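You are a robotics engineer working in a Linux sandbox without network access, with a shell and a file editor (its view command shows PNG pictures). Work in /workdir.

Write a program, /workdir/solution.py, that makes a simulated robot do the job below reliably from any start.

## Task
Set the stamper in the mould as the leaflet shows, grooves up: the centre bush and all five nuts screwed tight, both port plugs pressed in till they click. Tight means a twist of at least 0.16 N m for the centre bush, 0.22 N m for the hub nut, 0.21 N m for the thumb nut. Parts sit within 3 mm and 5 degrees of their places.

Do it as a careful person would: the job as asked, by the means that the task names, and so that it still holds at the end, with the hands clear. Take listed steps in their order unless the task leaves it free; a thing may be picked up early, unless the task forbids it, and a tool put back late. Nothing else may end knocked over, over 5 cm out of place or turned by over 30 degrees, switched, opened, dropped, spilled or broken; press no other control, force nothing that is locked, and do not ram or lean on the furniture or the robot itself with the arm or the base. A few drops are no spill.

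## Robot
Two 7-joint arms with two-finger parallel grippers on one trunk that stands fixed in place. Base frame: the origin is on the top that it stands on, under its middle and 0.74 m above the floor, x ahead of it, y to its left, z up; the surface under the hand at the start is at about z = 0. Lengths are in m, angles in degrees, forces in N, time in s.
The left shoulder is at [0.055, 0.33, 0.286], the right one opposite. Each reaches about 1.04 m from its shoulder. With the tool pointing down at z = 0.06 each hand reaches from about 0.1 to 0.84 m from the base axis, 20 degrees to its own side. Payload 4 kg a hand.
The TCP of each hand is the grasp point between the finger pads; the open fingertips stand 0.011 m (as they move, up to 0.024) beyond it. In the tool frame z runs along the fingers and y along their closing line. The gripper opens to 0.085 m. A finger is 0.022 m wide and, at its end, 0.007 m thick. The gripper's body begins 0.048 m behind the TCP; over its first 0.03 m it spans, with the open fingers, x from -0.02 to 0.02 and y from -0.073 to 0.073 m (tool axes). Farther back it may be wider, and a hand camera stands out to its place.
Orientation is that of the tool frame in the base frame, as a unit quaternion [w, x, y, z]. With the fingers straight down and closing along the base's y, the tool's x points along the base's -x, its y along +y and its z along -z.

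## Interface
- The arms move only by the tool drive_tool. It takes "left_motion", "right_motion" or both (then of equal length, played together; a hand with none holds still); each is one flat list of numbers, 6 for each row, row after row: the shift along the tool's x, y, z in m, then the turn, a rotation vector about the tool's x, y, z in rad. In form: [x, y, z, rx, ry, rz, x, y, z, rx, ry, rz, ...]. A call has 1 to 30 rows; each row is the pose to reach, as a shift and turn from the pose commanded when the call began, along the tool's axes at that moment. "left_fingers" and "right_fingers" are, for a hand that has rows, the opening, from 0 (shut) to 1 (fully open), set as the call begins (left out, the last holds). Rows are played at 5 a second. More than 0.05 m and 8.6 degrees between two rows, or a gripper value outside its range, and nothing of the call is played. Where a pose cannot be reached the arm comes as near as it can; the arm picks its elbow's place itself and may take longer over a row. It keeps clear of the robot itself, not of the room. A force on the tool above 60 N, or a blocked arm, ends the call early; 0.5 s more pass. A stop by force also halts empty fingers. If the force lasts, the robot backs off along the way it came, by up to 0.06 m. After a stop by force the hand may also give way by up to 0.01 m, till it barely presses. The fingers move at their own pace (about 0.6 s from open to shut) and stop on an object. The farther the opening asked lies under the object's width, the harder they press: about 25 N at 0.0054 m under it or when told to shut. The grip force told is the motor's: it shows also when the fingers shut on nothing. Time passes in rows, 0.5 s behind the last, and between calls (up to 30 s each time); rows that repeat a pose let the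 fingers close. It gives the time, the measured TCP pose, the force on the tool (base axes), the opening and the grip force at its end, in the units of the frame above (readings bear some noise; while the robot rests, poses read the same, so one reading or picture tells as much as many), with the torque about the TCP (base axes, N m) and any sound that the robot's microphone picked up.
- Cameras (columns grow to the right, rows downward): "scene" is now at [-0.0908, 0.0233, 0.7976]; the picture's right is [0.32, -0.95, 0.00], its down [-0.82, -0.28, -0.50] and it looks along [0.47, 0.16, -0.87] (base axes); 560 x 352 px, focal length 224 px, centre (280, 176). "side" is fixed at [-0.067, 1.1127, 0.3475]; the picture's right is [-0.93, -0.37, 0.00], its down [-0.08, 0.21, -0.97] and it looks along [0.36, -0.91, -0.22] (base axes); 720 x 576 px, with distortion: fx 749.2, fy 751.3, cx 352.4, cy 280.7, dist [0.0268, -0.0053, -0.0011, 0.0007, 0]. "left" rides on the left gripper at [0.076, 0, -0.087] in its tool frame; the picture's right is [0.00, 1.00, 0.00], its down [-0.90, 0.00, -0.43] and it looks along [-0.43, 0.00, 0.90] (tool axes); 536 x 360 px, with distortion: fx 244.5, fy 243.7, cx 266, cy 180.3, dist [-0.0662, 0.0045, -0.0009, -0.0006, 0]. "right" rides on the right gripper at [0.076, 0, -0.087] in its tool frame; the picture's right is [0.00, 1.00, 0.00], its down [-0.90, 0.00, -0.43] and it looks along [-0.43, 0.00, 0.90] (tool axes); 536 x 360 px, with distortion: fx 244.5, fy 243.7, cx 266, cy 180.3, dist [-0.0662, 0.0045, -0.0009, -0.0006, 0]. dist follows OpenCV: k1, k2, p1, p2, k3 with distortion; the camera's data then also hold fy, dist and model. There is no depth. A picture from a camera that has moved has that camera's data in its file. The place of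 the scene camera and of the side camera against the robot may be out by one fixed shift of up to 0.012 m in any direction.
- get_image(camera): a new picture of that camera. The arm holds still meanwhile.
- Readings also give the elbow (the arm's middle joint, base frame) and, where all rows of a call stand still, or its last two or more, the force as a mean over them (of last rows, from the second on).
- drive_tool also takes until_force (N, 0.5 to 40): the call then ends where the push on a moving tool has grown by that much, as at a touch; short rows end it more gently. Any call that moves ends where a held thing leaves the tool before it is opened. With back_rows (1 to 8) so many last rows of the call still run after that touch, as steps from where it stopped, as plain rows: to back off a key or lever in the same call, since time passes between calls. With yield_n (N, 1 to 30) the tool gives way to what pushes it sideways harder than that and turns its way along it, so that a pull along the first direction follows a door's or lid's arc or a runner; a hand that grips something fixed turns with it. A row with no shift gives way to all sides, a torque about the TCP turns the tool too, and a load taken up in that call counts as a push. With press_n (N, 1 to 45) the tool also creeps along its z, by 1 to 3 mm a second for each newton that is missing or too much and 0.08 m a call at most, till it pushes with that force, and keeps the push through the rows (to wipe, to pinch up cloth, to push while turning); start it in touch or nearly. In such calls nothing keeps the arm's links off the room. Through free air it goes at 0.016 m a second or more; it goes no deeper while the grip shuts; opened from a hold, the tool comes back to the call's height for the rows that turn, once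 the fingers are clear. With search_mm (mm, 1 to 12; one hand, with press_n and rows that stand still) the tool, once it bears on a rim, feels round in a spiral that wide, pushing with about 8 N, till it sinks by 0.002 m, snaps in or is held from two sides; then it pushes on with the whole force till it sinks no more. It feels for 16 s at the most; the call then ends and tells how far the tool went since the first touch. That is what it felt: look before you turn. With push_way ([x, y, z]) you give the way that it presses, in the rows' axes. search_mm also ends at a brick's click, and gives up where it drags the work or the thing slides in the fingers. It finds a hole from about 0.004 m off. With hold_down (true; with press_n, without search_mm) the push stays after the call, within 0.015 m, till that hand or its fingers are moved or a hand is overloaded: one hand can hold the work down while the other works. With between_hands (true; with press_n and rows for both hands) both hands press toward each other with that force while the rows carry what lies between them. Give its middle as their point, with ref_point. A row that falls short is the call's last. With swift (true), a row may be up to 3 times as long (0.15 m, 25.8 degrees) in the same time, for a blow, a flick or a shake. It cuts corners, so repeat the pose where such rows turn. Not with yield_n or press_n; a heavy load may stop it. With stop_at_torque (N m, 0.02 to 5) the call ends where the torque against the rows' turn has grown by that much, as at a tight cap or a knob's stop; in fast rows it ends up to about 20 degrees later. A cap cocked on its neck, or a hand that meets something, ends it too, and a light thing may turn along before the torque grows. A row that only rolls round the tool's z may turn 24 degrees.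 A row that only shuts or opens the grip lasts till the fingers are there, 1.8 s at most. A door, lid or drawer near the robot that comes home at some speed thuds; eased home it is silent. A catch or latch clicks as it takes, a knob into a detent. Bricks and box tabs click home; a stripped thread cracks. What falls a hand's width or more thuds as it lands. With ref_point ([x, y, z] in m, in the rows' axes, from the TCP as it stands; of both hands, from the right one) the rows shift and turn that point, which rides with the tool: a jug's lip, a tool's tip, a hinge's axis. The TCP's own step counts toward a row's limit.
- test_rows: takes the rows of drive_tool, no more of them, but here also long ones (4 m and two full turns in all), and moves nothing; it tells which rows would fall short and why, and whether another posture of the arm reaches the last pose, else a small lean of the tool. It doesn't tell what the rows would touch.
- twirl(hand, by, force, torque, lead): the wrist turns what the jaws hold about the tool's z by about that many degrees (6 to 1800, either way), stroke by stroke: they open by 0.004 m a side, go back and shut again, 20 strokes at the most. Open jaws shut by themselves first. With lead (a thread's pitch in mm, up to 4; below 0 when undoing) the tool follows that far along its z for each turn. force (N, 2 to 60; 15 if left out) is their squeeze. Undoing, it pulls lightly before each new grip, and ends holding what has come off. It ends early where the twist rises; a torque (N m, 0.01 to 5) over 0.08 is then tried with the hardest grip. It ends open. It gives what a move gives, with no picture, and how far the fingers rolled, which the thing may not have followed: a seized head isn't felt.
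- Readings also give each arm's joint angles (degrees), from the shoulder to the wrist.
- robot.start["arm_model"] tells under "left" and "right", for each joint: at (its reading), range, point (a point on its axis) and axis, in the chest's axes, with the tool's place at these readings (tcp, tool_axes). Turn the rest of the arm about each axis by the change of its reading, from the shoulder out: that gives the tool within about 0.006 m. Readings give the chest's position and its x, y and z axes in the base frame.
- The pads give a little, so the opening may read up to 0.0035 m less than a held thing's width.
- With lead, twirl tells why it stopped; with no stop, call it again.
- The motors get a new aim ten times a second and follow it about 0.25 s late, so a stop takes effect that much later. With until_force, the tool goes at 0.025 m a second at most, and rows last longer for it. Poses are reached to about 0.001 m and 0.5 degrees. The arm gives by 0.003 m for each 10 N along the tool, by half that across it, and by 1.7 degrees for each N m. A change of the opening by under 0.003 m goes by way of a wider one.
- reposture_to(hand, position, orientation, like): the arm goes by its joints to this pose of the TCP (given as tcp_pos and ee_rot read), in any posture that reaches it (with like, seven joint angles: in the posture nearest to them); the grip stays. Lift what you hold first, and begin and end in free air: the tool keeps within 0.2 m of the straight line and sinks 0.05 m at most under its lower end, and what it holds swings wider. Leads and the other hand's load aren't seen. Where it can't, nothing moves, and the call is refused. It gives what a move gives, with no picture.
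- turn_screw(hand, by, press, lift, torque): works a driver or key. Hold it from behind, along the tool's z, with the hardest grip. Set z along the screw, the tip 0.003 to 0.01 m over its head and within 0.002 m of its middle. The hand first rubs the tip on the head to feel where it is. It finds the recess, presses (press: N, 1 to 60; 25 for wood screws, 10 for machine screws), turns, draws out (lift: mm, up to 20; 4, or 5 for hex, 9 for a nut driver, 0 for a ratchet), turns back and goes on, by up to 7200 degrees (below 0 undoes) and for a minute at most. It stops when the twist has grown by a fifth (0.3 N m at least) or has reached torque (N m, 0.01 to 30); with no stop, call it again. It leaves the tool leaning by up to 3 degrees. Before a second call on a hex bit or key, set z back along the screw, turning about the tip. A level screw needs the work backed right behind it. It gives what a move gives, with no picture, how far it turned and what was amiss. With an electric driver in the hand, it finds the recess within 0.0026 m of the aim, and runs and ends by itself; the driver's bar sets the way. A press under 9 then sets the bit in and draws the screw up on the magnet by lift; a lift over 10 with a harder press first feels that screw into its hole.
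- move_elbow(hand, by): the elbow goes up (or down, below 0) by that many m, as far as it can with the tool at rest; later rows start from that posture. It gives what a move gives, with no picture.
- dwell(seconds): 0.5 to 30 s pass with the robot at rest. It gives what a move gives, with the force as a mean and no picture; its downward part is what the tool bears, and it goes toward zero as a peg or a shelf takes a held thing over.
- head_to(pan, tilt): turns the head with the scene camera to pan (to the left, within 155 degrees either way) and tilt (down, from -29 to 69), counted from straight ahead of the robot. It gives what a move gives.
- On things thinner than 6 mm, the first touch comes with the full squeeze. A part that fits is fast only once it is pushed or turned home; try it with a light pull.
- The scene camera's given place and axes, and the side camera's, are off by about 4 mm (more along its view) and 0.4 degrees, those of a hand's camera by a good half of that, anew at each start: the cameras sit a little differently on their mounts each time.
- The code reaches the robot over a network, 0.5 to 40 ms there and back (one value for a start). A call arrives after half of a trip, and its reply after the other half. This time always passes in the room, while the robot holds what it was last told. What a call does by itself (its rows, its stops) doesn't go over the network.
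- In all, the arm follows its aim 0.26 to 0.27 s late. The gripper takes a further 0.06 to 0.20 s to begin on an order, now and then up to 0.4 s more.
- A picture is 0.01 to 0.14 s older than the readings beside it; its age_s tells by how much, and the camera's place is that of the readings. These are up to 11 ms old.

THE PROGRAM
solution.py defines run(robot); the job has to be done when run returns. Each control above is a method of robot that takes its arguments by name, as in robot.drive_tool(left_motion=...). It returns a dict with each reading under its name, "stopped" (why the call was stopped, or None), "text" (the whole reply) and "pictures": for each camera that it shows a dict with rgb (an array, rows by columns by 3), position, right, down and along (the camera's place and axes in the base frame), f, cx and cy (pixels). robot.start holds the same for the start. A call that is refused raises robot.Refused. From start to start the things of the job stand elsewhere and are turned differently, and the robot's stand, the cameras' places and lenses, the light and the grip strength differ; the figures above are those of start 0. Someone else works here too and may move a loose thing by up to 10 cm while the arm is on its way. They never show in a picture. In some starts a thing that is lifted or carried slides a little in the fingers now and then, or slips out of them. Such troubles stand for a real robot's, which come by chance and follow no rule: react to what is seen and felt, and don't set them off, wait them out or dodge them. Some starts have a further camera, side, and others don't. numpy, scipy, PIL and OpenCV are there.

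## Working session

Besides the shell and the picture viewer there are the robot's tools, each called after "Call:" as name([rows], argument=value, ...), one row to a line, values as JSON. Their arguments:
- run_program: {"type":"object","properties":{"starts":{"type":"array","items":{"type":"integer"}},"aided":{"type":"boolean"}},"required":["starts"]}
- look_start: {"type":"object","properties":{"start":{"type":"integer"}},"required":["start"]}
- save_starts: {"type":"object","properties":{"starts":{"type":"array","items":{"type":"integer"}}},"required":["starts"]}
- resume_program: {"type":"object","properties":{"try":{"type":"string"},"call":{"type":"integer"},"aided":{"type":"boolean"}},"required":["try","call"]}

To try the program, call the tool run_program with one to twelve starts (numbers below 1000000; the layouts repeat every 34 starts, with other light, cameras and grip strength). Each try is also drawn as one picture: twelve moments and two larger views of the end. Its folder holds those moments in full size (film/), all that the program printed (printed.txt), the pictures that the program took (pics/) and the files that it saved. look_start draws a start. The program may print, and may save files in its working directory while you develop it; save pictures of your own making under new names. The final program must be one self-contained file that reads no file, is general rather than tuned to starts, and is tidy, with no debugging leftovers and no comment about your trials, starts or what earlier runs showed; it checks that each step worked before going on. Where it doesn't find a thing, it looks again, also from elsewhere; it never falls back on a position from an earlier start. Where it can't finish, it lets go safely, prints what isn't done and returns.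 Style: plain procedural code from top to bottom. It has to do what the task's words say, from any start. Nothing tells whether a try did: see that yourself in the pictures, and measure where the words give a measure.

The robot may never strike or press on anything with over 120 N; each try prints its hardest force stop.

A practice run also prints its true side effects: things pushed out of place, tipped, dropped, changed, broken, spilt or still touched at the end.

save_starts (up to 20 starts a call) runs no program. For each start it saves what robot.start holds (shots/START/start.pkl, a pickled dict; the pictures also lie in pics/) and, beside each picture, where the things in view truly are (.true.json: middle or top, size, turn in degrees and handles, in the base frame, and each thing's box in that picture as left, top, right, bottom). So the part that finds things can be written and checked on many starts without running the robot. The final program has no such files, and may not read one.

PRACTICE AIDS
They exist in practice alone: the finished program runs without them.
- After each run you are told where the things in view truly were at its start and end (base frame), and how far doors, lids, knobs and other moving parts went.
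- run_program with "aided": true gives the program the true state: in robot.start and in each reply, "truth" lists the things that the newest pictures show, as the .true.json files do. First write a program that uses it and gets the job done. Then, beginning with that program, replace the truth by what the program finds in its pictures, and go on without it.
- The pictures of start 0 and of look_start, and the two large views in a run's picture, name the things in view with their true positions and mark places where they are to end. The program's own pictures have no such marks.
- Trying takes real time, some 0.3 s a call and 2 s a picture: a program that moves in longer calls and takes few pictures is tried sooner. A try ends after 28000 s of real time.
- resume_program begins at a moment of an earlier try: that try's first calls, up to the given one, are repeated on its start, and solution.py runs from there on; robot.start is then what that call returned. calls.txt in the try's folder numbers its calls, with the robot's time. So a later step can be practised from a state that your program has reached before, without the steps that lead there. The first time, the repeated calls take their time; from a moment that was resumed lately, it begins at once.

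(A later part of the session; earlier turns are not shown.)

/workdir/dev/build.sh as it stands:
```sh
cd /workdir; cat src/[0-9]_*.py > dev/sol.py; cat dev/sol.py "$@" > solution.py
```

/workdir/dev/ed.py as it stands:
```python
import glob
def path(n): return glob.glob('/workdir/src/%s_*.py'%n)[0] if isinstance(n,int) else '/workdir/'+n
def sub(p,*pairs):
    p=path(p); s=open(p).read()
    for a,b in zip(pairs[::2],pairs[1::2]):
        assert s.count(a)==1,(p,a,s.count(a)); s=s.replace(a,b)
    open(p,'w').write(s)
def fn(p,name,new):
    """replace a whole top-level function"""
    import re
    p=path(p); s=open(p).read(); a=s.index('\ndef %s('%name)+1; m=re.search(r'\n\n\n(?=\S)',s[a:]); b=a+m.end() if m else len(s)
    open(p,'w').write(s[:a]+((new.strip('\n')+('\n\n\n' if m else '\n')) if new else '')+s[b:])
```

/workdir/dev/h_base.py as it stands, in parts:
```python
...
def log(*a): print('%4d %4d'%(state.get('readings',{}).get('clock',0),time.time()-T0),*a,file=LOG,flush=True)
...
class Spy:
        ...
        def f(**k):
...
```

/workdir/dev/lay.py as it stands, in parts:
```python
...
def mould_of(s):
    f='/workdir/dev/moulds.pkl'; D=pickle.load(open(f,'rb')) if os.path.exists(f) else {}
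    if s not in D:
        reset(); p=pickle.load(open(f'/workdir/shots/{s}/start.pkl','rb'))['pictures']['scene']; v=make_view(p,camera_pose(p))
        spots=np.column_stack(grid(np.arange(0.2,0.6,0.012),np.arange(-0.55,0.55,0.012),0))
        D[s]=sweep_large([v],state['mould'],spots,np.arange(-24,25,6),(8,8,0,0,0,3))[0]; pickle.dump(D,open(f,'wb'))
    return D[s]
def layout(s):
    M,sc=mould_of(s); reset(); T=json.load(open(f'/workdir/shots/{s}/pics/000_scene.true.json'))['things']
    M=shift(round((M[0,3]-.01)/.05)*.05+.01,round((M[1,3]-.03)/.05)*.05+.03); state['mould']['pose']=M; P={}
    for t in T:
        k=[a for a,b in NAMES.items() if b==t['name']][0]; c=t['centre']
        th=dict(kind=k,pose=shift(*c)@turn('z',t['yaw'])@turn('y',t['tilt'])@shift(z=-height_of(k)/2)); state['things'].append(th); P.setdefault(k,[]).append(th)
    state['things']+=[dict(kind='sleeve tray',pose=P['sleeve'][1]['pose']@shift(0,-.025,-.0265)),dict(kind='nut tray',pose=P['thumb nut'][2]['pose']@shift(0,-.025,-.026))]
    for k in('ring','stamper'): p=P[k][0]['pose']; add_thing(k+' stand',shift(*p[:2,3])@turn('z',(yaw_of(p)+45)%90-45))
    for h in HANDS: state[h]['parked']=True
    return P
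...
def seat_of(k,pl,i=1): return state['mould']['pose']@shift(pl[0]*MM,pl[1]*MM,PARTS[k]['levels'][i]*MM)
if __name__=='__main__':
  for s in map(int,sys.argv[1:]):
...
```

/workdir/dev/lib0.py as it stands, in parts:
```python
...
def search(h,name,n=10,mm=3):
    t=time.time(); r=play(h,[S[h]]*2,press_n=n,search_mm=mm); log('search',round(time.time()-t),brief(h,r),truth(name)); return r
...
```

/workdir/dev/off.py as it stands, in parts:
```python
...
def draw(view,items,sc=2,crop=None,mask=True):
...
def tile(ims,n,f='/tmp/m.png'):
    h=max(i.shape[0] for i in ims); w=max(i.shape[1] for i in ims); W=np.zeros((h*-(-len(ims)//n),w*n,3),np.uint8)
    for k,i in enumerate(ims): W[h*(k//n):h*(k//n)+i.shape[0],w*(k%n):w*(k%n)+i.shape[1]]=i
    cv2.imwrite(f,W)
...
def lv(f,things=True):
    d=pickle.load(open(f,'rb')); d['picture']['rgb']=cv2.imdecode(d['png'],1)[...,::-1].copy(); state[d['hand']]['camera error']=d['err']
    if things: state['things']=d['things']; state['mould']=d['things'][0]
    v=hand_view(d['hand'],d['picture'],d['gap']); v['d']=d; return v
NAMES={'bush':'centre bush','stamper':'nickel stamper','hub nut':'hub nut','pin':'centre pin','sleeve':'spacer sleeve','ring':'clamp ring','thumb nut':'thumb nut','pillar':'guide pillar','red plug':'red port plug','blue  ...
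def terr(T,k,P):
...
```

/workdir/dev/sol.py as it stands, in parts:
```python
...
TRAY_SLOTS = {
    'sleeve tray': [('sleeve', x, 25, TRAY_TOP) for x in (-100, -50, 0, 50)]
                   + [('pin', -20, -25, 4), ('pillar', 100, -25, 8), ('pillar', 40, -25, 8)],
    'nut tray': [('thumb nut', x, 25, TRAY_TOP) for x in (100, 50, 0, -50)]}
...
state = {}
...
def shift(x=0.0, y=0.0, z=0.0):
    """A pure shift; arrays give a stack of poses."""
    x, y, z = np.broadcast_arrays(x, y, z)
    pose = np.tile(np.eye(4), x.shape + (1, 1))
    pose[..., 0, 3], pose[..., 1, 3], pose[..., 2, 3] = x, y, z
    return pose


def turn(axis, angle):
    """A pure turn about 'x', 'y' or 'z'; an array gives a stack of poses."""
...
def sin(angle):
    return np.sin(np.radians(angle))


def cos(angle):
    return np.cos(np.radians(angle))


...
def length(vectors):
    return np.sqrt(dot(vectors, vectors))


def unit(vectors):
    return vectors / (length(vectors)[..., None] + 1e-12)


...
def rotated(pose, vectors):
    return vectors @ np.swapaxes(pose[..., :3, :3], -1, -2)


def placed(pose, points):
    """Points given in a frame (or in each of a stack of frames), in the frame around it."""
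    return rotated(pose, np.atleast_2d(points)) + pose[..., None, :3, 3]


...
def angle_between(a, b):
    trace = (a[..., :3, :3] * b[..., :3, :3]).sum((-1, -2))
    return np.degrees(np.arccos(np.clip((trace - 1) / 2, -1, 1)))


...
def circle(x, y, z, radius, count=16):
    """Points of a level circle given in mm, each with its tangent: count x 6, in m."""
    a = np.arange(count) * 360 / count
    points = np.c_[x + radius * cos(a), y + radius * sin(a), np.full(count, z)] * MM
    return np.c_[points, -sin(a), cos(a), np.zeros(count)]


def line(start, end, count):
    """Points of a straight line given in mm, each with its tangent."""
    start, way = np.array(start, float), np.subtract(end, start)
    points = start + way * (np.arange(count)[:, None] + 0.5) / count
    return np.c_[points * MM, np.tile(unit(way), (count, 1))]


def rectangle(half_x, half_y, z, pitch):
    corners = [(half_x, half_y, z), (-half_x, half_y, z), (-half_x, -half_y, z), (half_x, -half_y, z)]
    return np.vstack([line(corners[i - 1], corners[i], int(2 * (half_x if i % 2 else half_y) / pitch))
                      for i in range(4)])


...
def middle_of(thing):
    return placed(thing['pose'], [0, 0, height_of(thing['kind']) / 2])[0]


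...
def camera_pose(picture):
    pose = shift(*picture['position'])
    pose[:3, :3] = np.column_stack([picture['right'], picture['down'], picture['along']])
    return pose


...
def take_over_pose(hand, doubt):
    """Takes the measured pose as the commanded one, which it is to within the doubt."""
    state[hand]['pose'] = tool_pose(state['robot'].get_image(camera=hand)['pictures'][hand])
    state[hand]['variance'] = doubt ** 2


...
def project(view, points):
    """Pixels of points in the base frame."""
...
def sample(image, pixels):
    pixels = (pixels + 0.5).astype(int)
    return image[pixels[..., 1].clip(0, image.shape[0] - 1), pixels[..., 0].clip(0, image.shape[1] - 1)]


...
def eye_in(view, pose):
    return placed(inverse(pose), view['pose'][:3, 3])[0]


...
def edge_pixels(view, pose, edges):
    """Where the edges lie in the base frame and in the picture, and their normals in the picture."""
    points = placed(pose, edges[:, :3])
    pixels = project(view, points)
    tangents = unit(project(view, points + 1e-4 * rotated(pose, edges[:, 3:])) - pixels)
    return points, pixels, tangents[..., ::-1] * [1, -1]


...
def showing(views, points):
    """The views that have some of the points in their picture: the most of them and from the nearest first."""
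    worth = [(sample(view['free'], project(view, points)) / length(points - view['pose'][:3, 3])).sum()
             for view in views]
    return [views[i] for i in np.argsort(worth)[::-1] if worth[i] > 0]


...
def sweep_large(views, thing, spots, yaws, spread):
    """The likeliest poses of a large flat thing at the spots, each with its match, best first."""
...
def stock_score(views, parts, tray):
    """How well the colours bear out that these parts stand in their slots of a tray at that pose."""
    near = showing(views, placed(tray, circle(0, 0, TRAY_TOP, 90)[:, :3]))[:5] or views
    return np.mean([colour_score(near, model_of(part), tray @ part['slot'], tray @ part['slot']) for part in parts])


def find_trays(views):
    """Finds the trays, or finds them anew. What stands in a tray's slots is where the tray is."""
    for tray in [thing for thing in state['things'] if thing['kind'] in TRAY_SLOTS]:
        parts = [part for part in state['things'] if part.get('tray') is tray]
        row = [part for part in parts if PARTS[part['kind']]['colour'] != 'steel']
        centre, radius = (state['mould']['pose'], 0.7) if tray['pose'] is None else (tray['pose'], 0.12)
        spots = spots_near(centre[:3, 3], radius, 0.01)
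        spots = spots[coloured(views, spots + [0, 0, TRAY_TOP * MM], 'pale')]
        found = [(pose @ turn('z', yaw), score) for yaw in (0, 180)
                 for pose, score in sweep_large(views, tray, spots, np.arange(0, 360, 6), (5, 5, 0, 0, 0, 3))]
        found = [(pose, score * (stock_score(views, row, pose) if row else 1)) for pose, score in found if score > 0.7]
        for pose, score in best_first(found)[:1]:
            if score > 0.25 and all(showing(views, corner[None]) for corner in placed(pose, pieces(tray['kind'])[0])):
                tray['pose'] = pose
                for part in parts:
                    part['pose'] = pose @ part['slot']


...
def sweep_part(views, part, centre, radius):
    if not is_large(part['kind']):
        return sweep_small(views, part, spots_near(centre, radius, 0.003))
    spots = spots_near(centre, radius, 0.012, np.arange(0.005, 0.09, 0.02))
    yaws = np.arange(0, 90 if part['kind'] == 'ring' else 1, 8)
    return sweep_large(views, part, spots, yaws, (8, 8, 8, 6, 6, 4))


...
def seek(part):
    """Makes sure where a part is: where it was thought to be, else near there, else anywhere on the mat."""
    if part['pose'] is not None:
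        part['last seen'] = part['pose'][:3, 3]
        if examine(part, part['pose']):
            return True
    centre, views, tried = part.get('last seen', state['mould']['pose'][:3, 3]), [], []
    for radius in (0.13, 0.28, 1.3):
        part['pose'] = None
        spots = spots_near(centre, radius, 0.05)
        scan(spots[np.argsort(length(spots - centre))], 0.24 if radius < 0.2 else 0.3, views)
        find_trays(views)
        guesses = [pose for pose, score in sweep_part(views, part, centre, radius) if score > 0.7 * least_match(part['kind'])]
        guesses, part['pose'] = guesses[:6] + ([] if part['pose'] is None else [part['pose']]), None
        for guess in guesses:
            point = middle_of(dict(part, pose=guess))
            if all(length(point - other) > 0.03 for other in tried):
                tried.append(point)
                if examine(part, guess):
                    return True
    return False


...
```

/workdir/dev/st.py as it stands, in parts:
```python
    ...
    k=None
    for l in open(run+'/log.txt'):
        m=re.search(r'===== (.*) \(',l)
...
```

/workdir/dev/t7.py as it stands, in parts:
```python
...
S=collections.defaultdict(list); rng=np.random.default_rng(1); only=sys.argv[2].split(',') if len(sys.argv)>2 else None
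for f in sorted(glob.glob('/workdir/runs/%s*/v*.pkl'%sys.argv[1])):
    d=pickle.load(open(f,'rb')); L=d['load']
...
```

```bash
cd /workdir && python3 - <<'E'
import sys; sys.path.insert(0,'dev')
from ed import *
sub(4,"""        found = [(pose @ turn('z', yaw), score) for yaw in (0, 180)
                 for pose, score in sweep_large(views, tray, spots, np.arange(0, 360, 6), (5, 5, 0, 0, 0, 3))]
        found = [(pose, score * (stock_score(views, row, pose) if row else 1)) for pose, score in found if score > 0.7]
""","""        found = sweep_large(views, tray, spots, np.arange(0, 360, 6), (5, 5, 0, 0, 0, 3))
        found = [(pose @ turn('z', yaw), score) for pose, score in found for yaw in (0, 180) if score > 0.7]
        found = [(pose, score * (stock_score(views, row, pose) if row else 1)) for pose, score in found
                 if tray['pose'] is None or angle_between(pose, tray['pose']) < 90]
""")
E
sh dev/build.sh
cat > dev/eps.py <<'E'
# seek episodes from logged runs: (run, kind, 'scan'|'examine', files, centre, radius)
from off import *
import re,os
def episodes(prefixes,kinds=None):
    for run in sorted(sum([glob.glob('/workdir/runs/'+a+'*') for a in prefixes],[])):
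        F={int(f[-8:-4]):f for f in glob.glob(run+'/v*.pkl')}; by={}
        def who(n):
            if n not in by: by[n]=pickle.load(open(F[n],'rb'))['by']
            return by[n]
        nv=0; st=0
        for l in open(run+'/log.txt'):
            if re.search(r' seek [a-z]',l): st=0
            m=re.search(r'scan -> (\d+)',l)
            if m: nv=int(m[1]); st+=1
            m=re.search(r'sweep_part -> (.*) #(\d+)',l)
            if m and int(l.split()[0])>135:
                k,n=m[1],int(m[2]); w='scan' if nv else 'examine'
                if not kinds or k in kinds:
                    fs=[]
                    for i in sorted(F)[::-1]:
                        if i<=n and w in who(i): fs.append(F[i])
                        if len(fs)==(nv or 3): break
                    yield os.path.basename(run).replace('_start',':')+':%d'%n,k,w,fs[::-1],st
                nv=0
def load(k,fs):
    V=[lv(f) for f in fs]; part=next(t for t in state['things'] if t['kind']==k and not t.get('done')); part['pose']=None
    T=[t for t in V[-1]['d']['truth'] if t['name']==NAMES[k]]
    others=[middle_of(t) for t in state['things'] if t['kind']==k and t['pose'] is not None]
    T=[t for t in T if all(length(t['centre']-o)>.015 for o in others)]
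    return V,part,T
def aim(V):
    # the point that the views of an examine look at
    A=np.zeros((3,3)); b=np.zeros(3)
    for v in V:
        d=rotated(v['tool'],np.array([-sin(23),0,cos(23)])); M=np.eye(3)-np.outer(d,d); A+=M; b+=M@v['pose'][:3,3]
    return np.linalg.solve(A,b)
if __name__=='__main__':
  o=dict(a.split('=') for a in sys.argv[1:] if '=' in a)
  for j,(name,k,w,fs,st) in enumerate(e for e in episodes([a for a in sys.argv[1:] if '=' not in a],o['k'].replace('_',' ').split(',') if 'k' in o else None) if e[2].startswith(o.get('w',''))):
    if 'h' in o and j%2!=int(o['h']): continue
    V,part,T=load(k,fs); t=time.time()
    c=aim(V) if w=='examine' else part['last seen']; r=.04 if w=='examine' else (.13,.28,1.3)[st-1]
    R=sweep_part(V,part,c,r); near=min([length(x['centre'][:2]-c[:2]) for x in T]+[9])
    def e(P): return min([length(x['centre']-middle_of(dict(kind=k,pose=P))) for x in T]+[9])*1000
    print(name,k,w[:2],'IN ' if near<r else 'out',' '.join(('T%.2f'%s if e(P)<6 else 'n%.2f'%s if e(P)<30 else '%.2f'%s).replace('0.','.') for P,s in R[:5]),'%.0fs'%(time.time()-t),flush=True)
E
cd dev; (python3 eps.py 020_ 021_ k=pin,pillar h=0 > /tmp/e0.txt 2>&1 &  python3 eps.py 020_ 021_ k=pin,pillar h=1 > /tmp/e1.txt 2>&1; wait); sort /tmp/e0.txt /tmp/e1.txt
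```

```text
021:0:486 pillar ex out .50 .49 .47 .46 .18 2s
021:0:498 pillar ex out .16 .15 .10 .10 .04 2s
021:14:486 pillar sc IN  T.50 T.48 n.45 n.38 n.36 7s
021:14:495 pillar ex IN  T.55 T.55 n.37 T.33 n.21 1s
021:14:518 pillar ex IN  T.59 T.59 T.46 T.46 T.44 1s
021:14:548 pillar ex out .18 .15 .13 .13 .12 2s
021:14:557 pillar sc IN  n.64 n.40 .23 .22 .20 7s
021:14:566 pillar ex IN  n.72 n.50 n.26 n.26 n.23 2s
021:14:592 pillar ex IN  T.57 T.57 T.47 n.39 n.35 1s
021:15:252 pin sc IN  .48 .48 .42 .41 .40 6s
021:15:261 pin ex out .51 .47 .47 .43 .38 1s
021:15:503 pillar sc IN  T.50 T.50 T.40 n.37 .35 6s
021:15:512 pillar ex IN  T.57 T.56 n.35 n.34 T.32 1s
021:15:540 pillar sc out .52 .46 .45 .42 .35 11s
021:15:549 pillar ex out .38 .37 .32 .29 .26 2s
021:15:558 pillar ex out .44 .30 .29 .27 .19 2s
021:15:582 pillar sc IN  T.56 T.55 .40 n.39 n.39 37s
021:15:592 pillar ex IN  T.59 T.59 n.40 n.40 n.31 2s
021:15:628 pillar ex IN  T.50 T.49 T.49 T.48 T.48 1s
021:3:378 pillar sc IN  T.47 T.47 T.45 n.40 n.38 9s
021:3:391 pillar ex IN  T.82 n.69 n.69 n.45 n.27 2s
021:3:423 pillar ex out .42 .35 .30 .24 .22 2s
021:3:440 pillar sc out .28 .26 .25 .25 .23 8s
021:3:452 pillar ex out .27 .21 .19 .19 .19 2s
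021:6:670 pillar ex out .40 .30 .30 .19 .19 1s
021:6:682 pillar sc out .52 .33 .32 .32 .31 4s
021:6:691 pillar ex out .31 .24 .21 .21 .18 2s
021:6:701 pillar ex out .28 .27 .26 .25 .20 1s
021:6:710 pillar ex out .29 .26 .24 .13 .13 2s
021:6:724 pillar sc IN  n.70 n.67 .56 .42 .39 19s
021:6:733 pillar ex IN  n.72 n.46 .23 .20 n.19 2s
021:6:756 pillar ex IN  T.54 n.42 T.38 T.36 n.25 1s
021:6:779 pillar sc IN  .57 T.47 T.43 .38 .32 6s
021:6:792 pillar ex out .30 .25 .24 .24 .23 1s
021:6:807 pillar ex out .20 .17 .16 .15 .14 2s
021:6:816 pillar sc IN  n.53 n.45 n.43 n.40 .39 7s
021:6:825 pillar ex IN  n.67 n.66 .42 .33 .30 1s
021:6:852 pillar ex IN  T.57 T.57 T.56 T.49 n.34 1s
021:6:869 pillar ex IN  T.58 T.56 T.54 T.50 T.29 1s
```

```bash
cd /workdir/dev && grep -n "angle_between(pose, tray" ../src/4_finding.py && cat > ev.py <<'E'
# usage: ev.py run:start:n ... : crops of an episode's views around the truth (t) or best match (b)
from eps import *
o=dict(a.split('=') for a in sys.argv[1:] if '=' in a); want=[a for a in sys.argv[1:] if '=' not in a]; ims=[]
for name,k,w,fs,st in episodes({'%s_start%s'%tuple(a.split(':')[:2]) for a in want}):
    if name not in want: continue
    V,part,T=load(k,fs); c=aim(V) if w=='examine' else part['last seen']; r=.04 if w=='examine' else (.13,.28,1.3)[st-1]
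    R=sweep_part(V,part,c,r) if o.get('d','1')=='1' else []
    p=np.array(min(T,key=lambda x:length(x['centre']-c))['centre']) if o.get('at','t')=='t' else middle_of(dict(kind=k,pose=R[0][0]))
    for v in showing(V,p[None])[:3]: ims.append(draw(v,[(k,P) for P,s in R[:1]],float(o.get('s',2)),(project(v,p[None])[0],int(o.get('r',75))),False))
tile(ims,int(o.get('n',6)))
E
python3 ev.py 021:14:495 021:15:512 021:15:592 021:15:252 021:14:566 021:6:825 s=1.7
```

```text
115:                 if tray['pose'] is None or angle_between(pose, tray['pose']) < 90]
```

View /tmp/m.png

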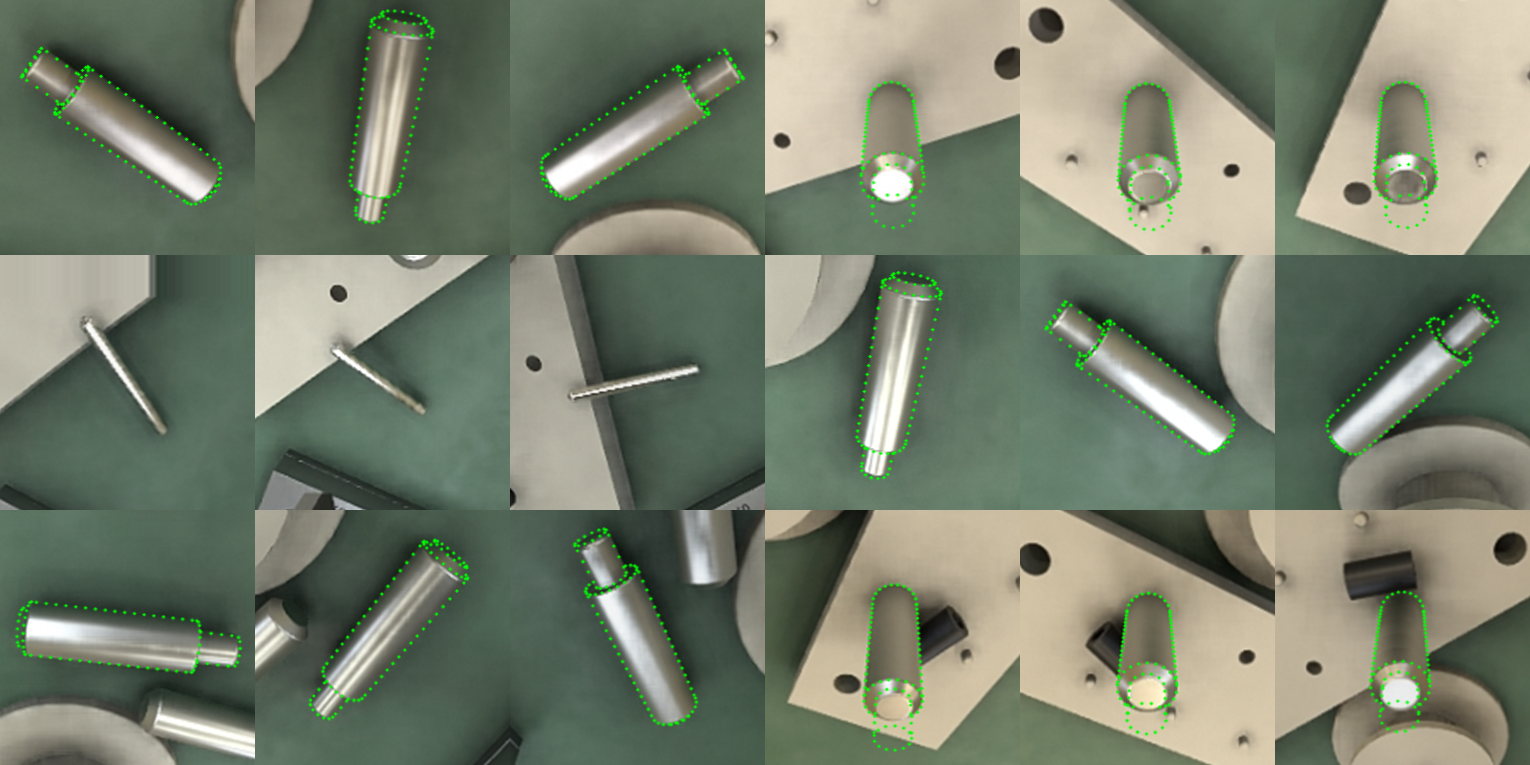

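```bash
cd /workdir/dev && cat > /tmp/a.py <<'E'
import sys; sys.path.insert(0,'/workdir/dev')
from eps import *
ims=[]
for name,k,w,fs,st in episodes(['021_start15']):
    if name=='021:15:582':
        V,part,T=load(k,fs)
        for kind in ('stamper stand','ring stand'):
          S=[t for t in state['things'] if t['kind']==kind][0]['pose']; p=S[:3,3]+[0,0,.02]
          W=[lv(f,False) for f in sorted(glob.glob('/workdir/runs/021_start15/v0[4-7]*.pkl'))]
          W=[v for v in W if sample(cv2.erode(v['free'],np.ones((41,41))),project(v,p[None]))[0]]
          W.sort(key=lambda v:length(v['pose'][:3,3]-p)); W=W[:14]; W.sort(key=lambda v:unit(v['pose'][:3,3]-p)[2])
          for v in [W[0],W[len(W)//3],W[2*len(W)//3],W[-1]]:
            R=int(245*(.085 if kind[0]=='s' else .14)/((p-v['pose'][:3,3])@v['pose'][:3,2])); sc=180/R
            im=cv2.resize(v['picture']['rgb'][...,::-1],None,fx=sc,fy=sc,interpolation=cv2.INTER_CUBIC)
            E=[circle(0,0,0,60,40),circle(0,0,44,60,40)] if kind[0]=='s' else [rectangle(106,75,25,10)]
            for i,e in enumerate(E):
              for u in project(v,placed(S,e[:,:3])): cv2.circle(im,tuple(int(x) for x in ((u+.5)*sc-.5)*16),16,[(0,255,0),(255,0,255)][i],-1,cv2.LINE_AA,4)
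            c=project(v,p[None])[0]*sc; ims.append(cv2.getRectSubPix(im,(360,360),(float(c[0]),float(c[1]))))
tile(ims,4)
E
python3 /tmp/a.py
```

```text
(no output)
```

View /tmp/m.png

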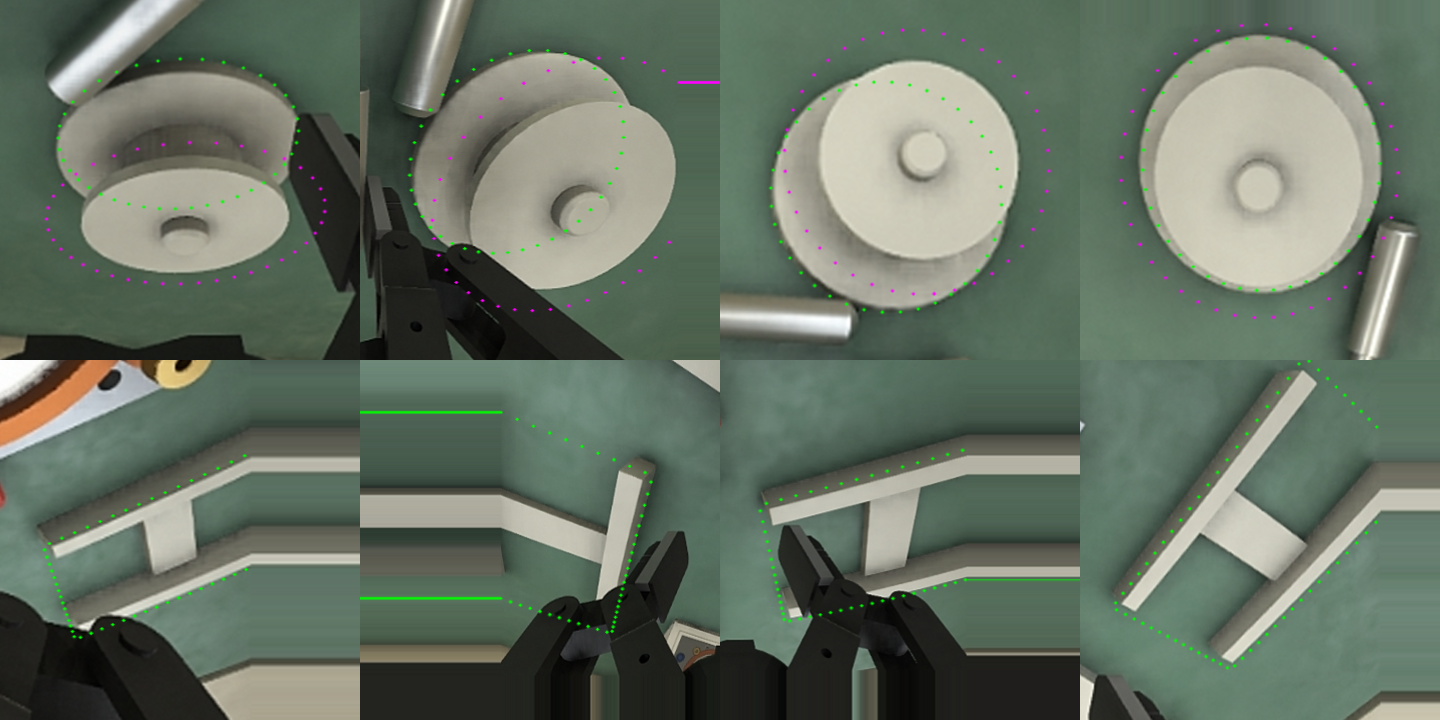

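```bash
cd /workdir/dev && cat > /tmp/a.py <<'E'
import sys; sys.path.insert(0,'/workdir/dev')
from off import *
def sc(W,S,E):
    t=c=0
    for v in W:
        _,px,n=edge_pixels(v,S,E); f=sample(v['free'],px); t+=((sample(v['edges'],px)*(n@[1,-1j])**2).real*f).sum(); c+=f.sum()
    return t/(c+1)
def top(R,n=5):
    R=sorted(R,reverse=True); o=[]
    for r in R:
        if all(abs(r[1]-q[1])+abs(r[2]-q[2])>7 for q in o): o.append(r)
    return [(round(float(r[0]),2),)+r[1:] for r in o[:n]]
for run in ('021_start15','021_start14'):
    fs=sorted(glob.glob(f'/workdir/runs/{run}/v*.pkl')); A=[]
    for f in fs:
        d=pickle.load(open(f,'rb'))
        if 'look_at' in d['by'] and d['tag'] in ('thumb nut','pillar','red plug','blue plug'): A.append(lv(f))
    S=[t for t in state['things'] if t['kind']=='stamper stand'][0]['pose']; W=showing(A,S[None,:3,3])[:10]
    print('stand r,z',top([(sc(W,S,circle(0,0,z,r,40)),r,z) for r in range(8,66) for z in range(0,62,2)]))
    S=[t for t in state['things'] if t['kind']=='ring stand'][0]['pose']; W=showing(A,S[None,:3,3])[:10]
    print(len(W),'rails y,z',top([(sc(W,S,line((-90,y,z),(90,y,z),20)),y,z) for y in range(-80,81) for z in (25,)],4))
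    print('ends x,z',top([(sc(W,S,np.vstack([line((x,s*56,z),(x,s*66,z),4) for s in (1,-1)])),x,z) for x in range(-125,126) for z in (25,)],2))
    print('cross x,z',top([(sc(W,S,line((x,-35,z),(x,35,z),10)),x,z) for x in range(-40,41) for z in range(0,20,2)],3))
# all layouts: the rails' direction
ims=[]
for s in range(34):
    p=pickle.load(open(f'/workdir/shots/{s}/start.pkl','rb'))['pictures']['scene']; v=dict(picture=p,pose=camera_pose(p))
    t=[t for t in json.load(open(f'/workdir/shots/{s}/pics/000_scene.true.json'))['things'] if t['name']=='clamp ring'][0]
    S=shift(*t['centre'][:2])@turn('z',(t['yaw']+45)%90-45); y,x=np.mgrid[-.13:.13:.002,-.13:.13:.002]
    px=project(v,placed(S,np.c_[x.ravel(),y.ravel(),np.full(x.size,.025)])).reshape(x.shape+(2,)).astype(np.float32)
    im=cv2.remap(p['rgb'][...,::-1].copy(),px[...,0],px[...,1],cv2.INTER_CUBIC); cv2.putText(im,'%d %d'%(s,t['yaw']),(2,12),0,.4,(255,255,255)); ims.append(im)
tile(ims,9)
E
python3 /tmp/a.py
```

```text
stand r,z [(0.68, 45, 44), (0.54, 59, 8), (0.52, 10, 50), (0.37, 14, 46), (0.31, 60, 0)]
10 rails y,z [(0.85, -70, 25), (0.84, -54, 25), (0.84, 70, 25), (0.75, 54, 25)]
ends x,z [(0.83, 100, 25), (0.81, -100, 25)]
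cross x,z [(0.86, 20, 8), (0.81, -20, 8), (0.46, 16, 12)]
stand r,z [(0.79, 45, 44), (0.61, 60, 8), (0.57, 10, 50), (0.39, 15, 46), (0.35, 60, 0)]
3 rails y,z [(0.84, -70, 25), (0.84, 70, 25), (0.79, 54, 25), (0.77, -54, 25)]
ends x,z [(0.77, -100, 25), (0.74, 100, 25)]
cross x,z [(0.84, -20, 8), (0.84, 20, 8), (0.62, -23, 0)]
```

View /tmp/m.png

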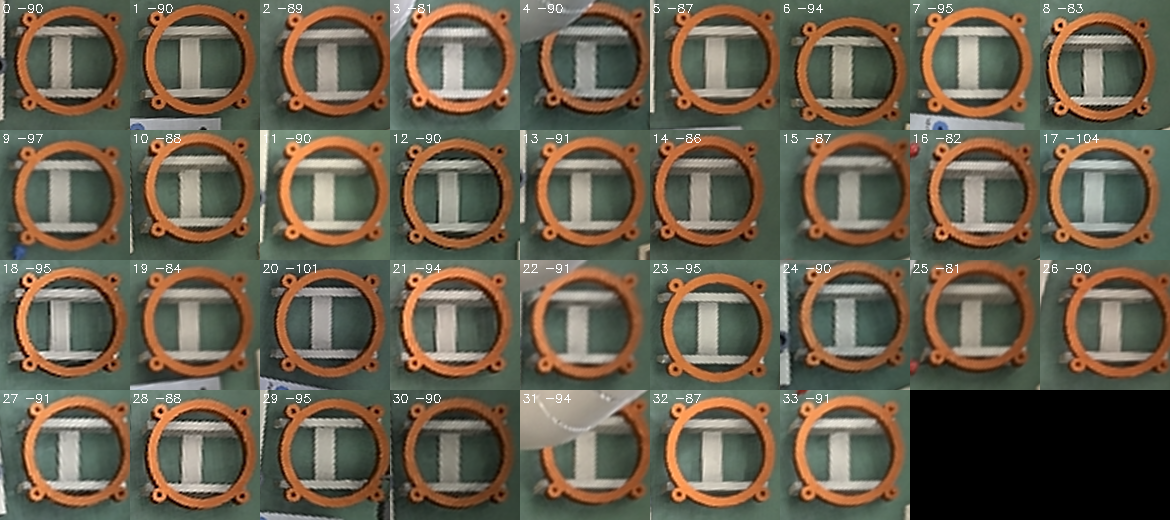

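```bash
cd /workdir/dev && cat > /tmp/a.py <<'E'
import sys; sys.path.insert(0,'/workdir/dev')
from off import *
ims=[]
for run in ('021_start14','021_start26'):
    fs=sorted(glob.glob(f'/workdir/runs/{run}/v*.pkl')); A=[]
    for f in fs:
        d=pickle.load(open(f,'rb'))
        if d['tag'] in ('thumb nut','pillar','red plug','blue plug') and not d['load']: A.append(lv(f))
    for k in TRAY_SLOTS:
        S=[t for t in A[0]['d']['things'] if t['kind']==k][0]['pose']; v=showing(A[len(A)//4:],placed(S,rectangle(130,52,26,20)[:,:3]))[0]
        y,x=np.mgrid[.07:-.07:-.0005,-.15:.15:.0005]
        px=project(v,placed(S,np.c_[x.ravel(),y.ravel(),np.full(x.size,.026)])).reshape(x.shape+(2,)).astype(np.float32)
        im=cv2.remap(v['picture']['rgb'][...,::-1].copy(),px[...,0],px[...,1],cv2.INTER_CUBIC); ims.append(im); print(k,eye_in(v,S)*1000)
tile(ims,2)
E
python3 /tmp/a.py
```

```text
sleeve tray [ 65.24  50.12 216.29]
nut tray [-136.49  157.7   129.27]
sleeve tray [ 70.51 -92.5  236.62]
nut tray [153.11 -77.5  187.45]
```

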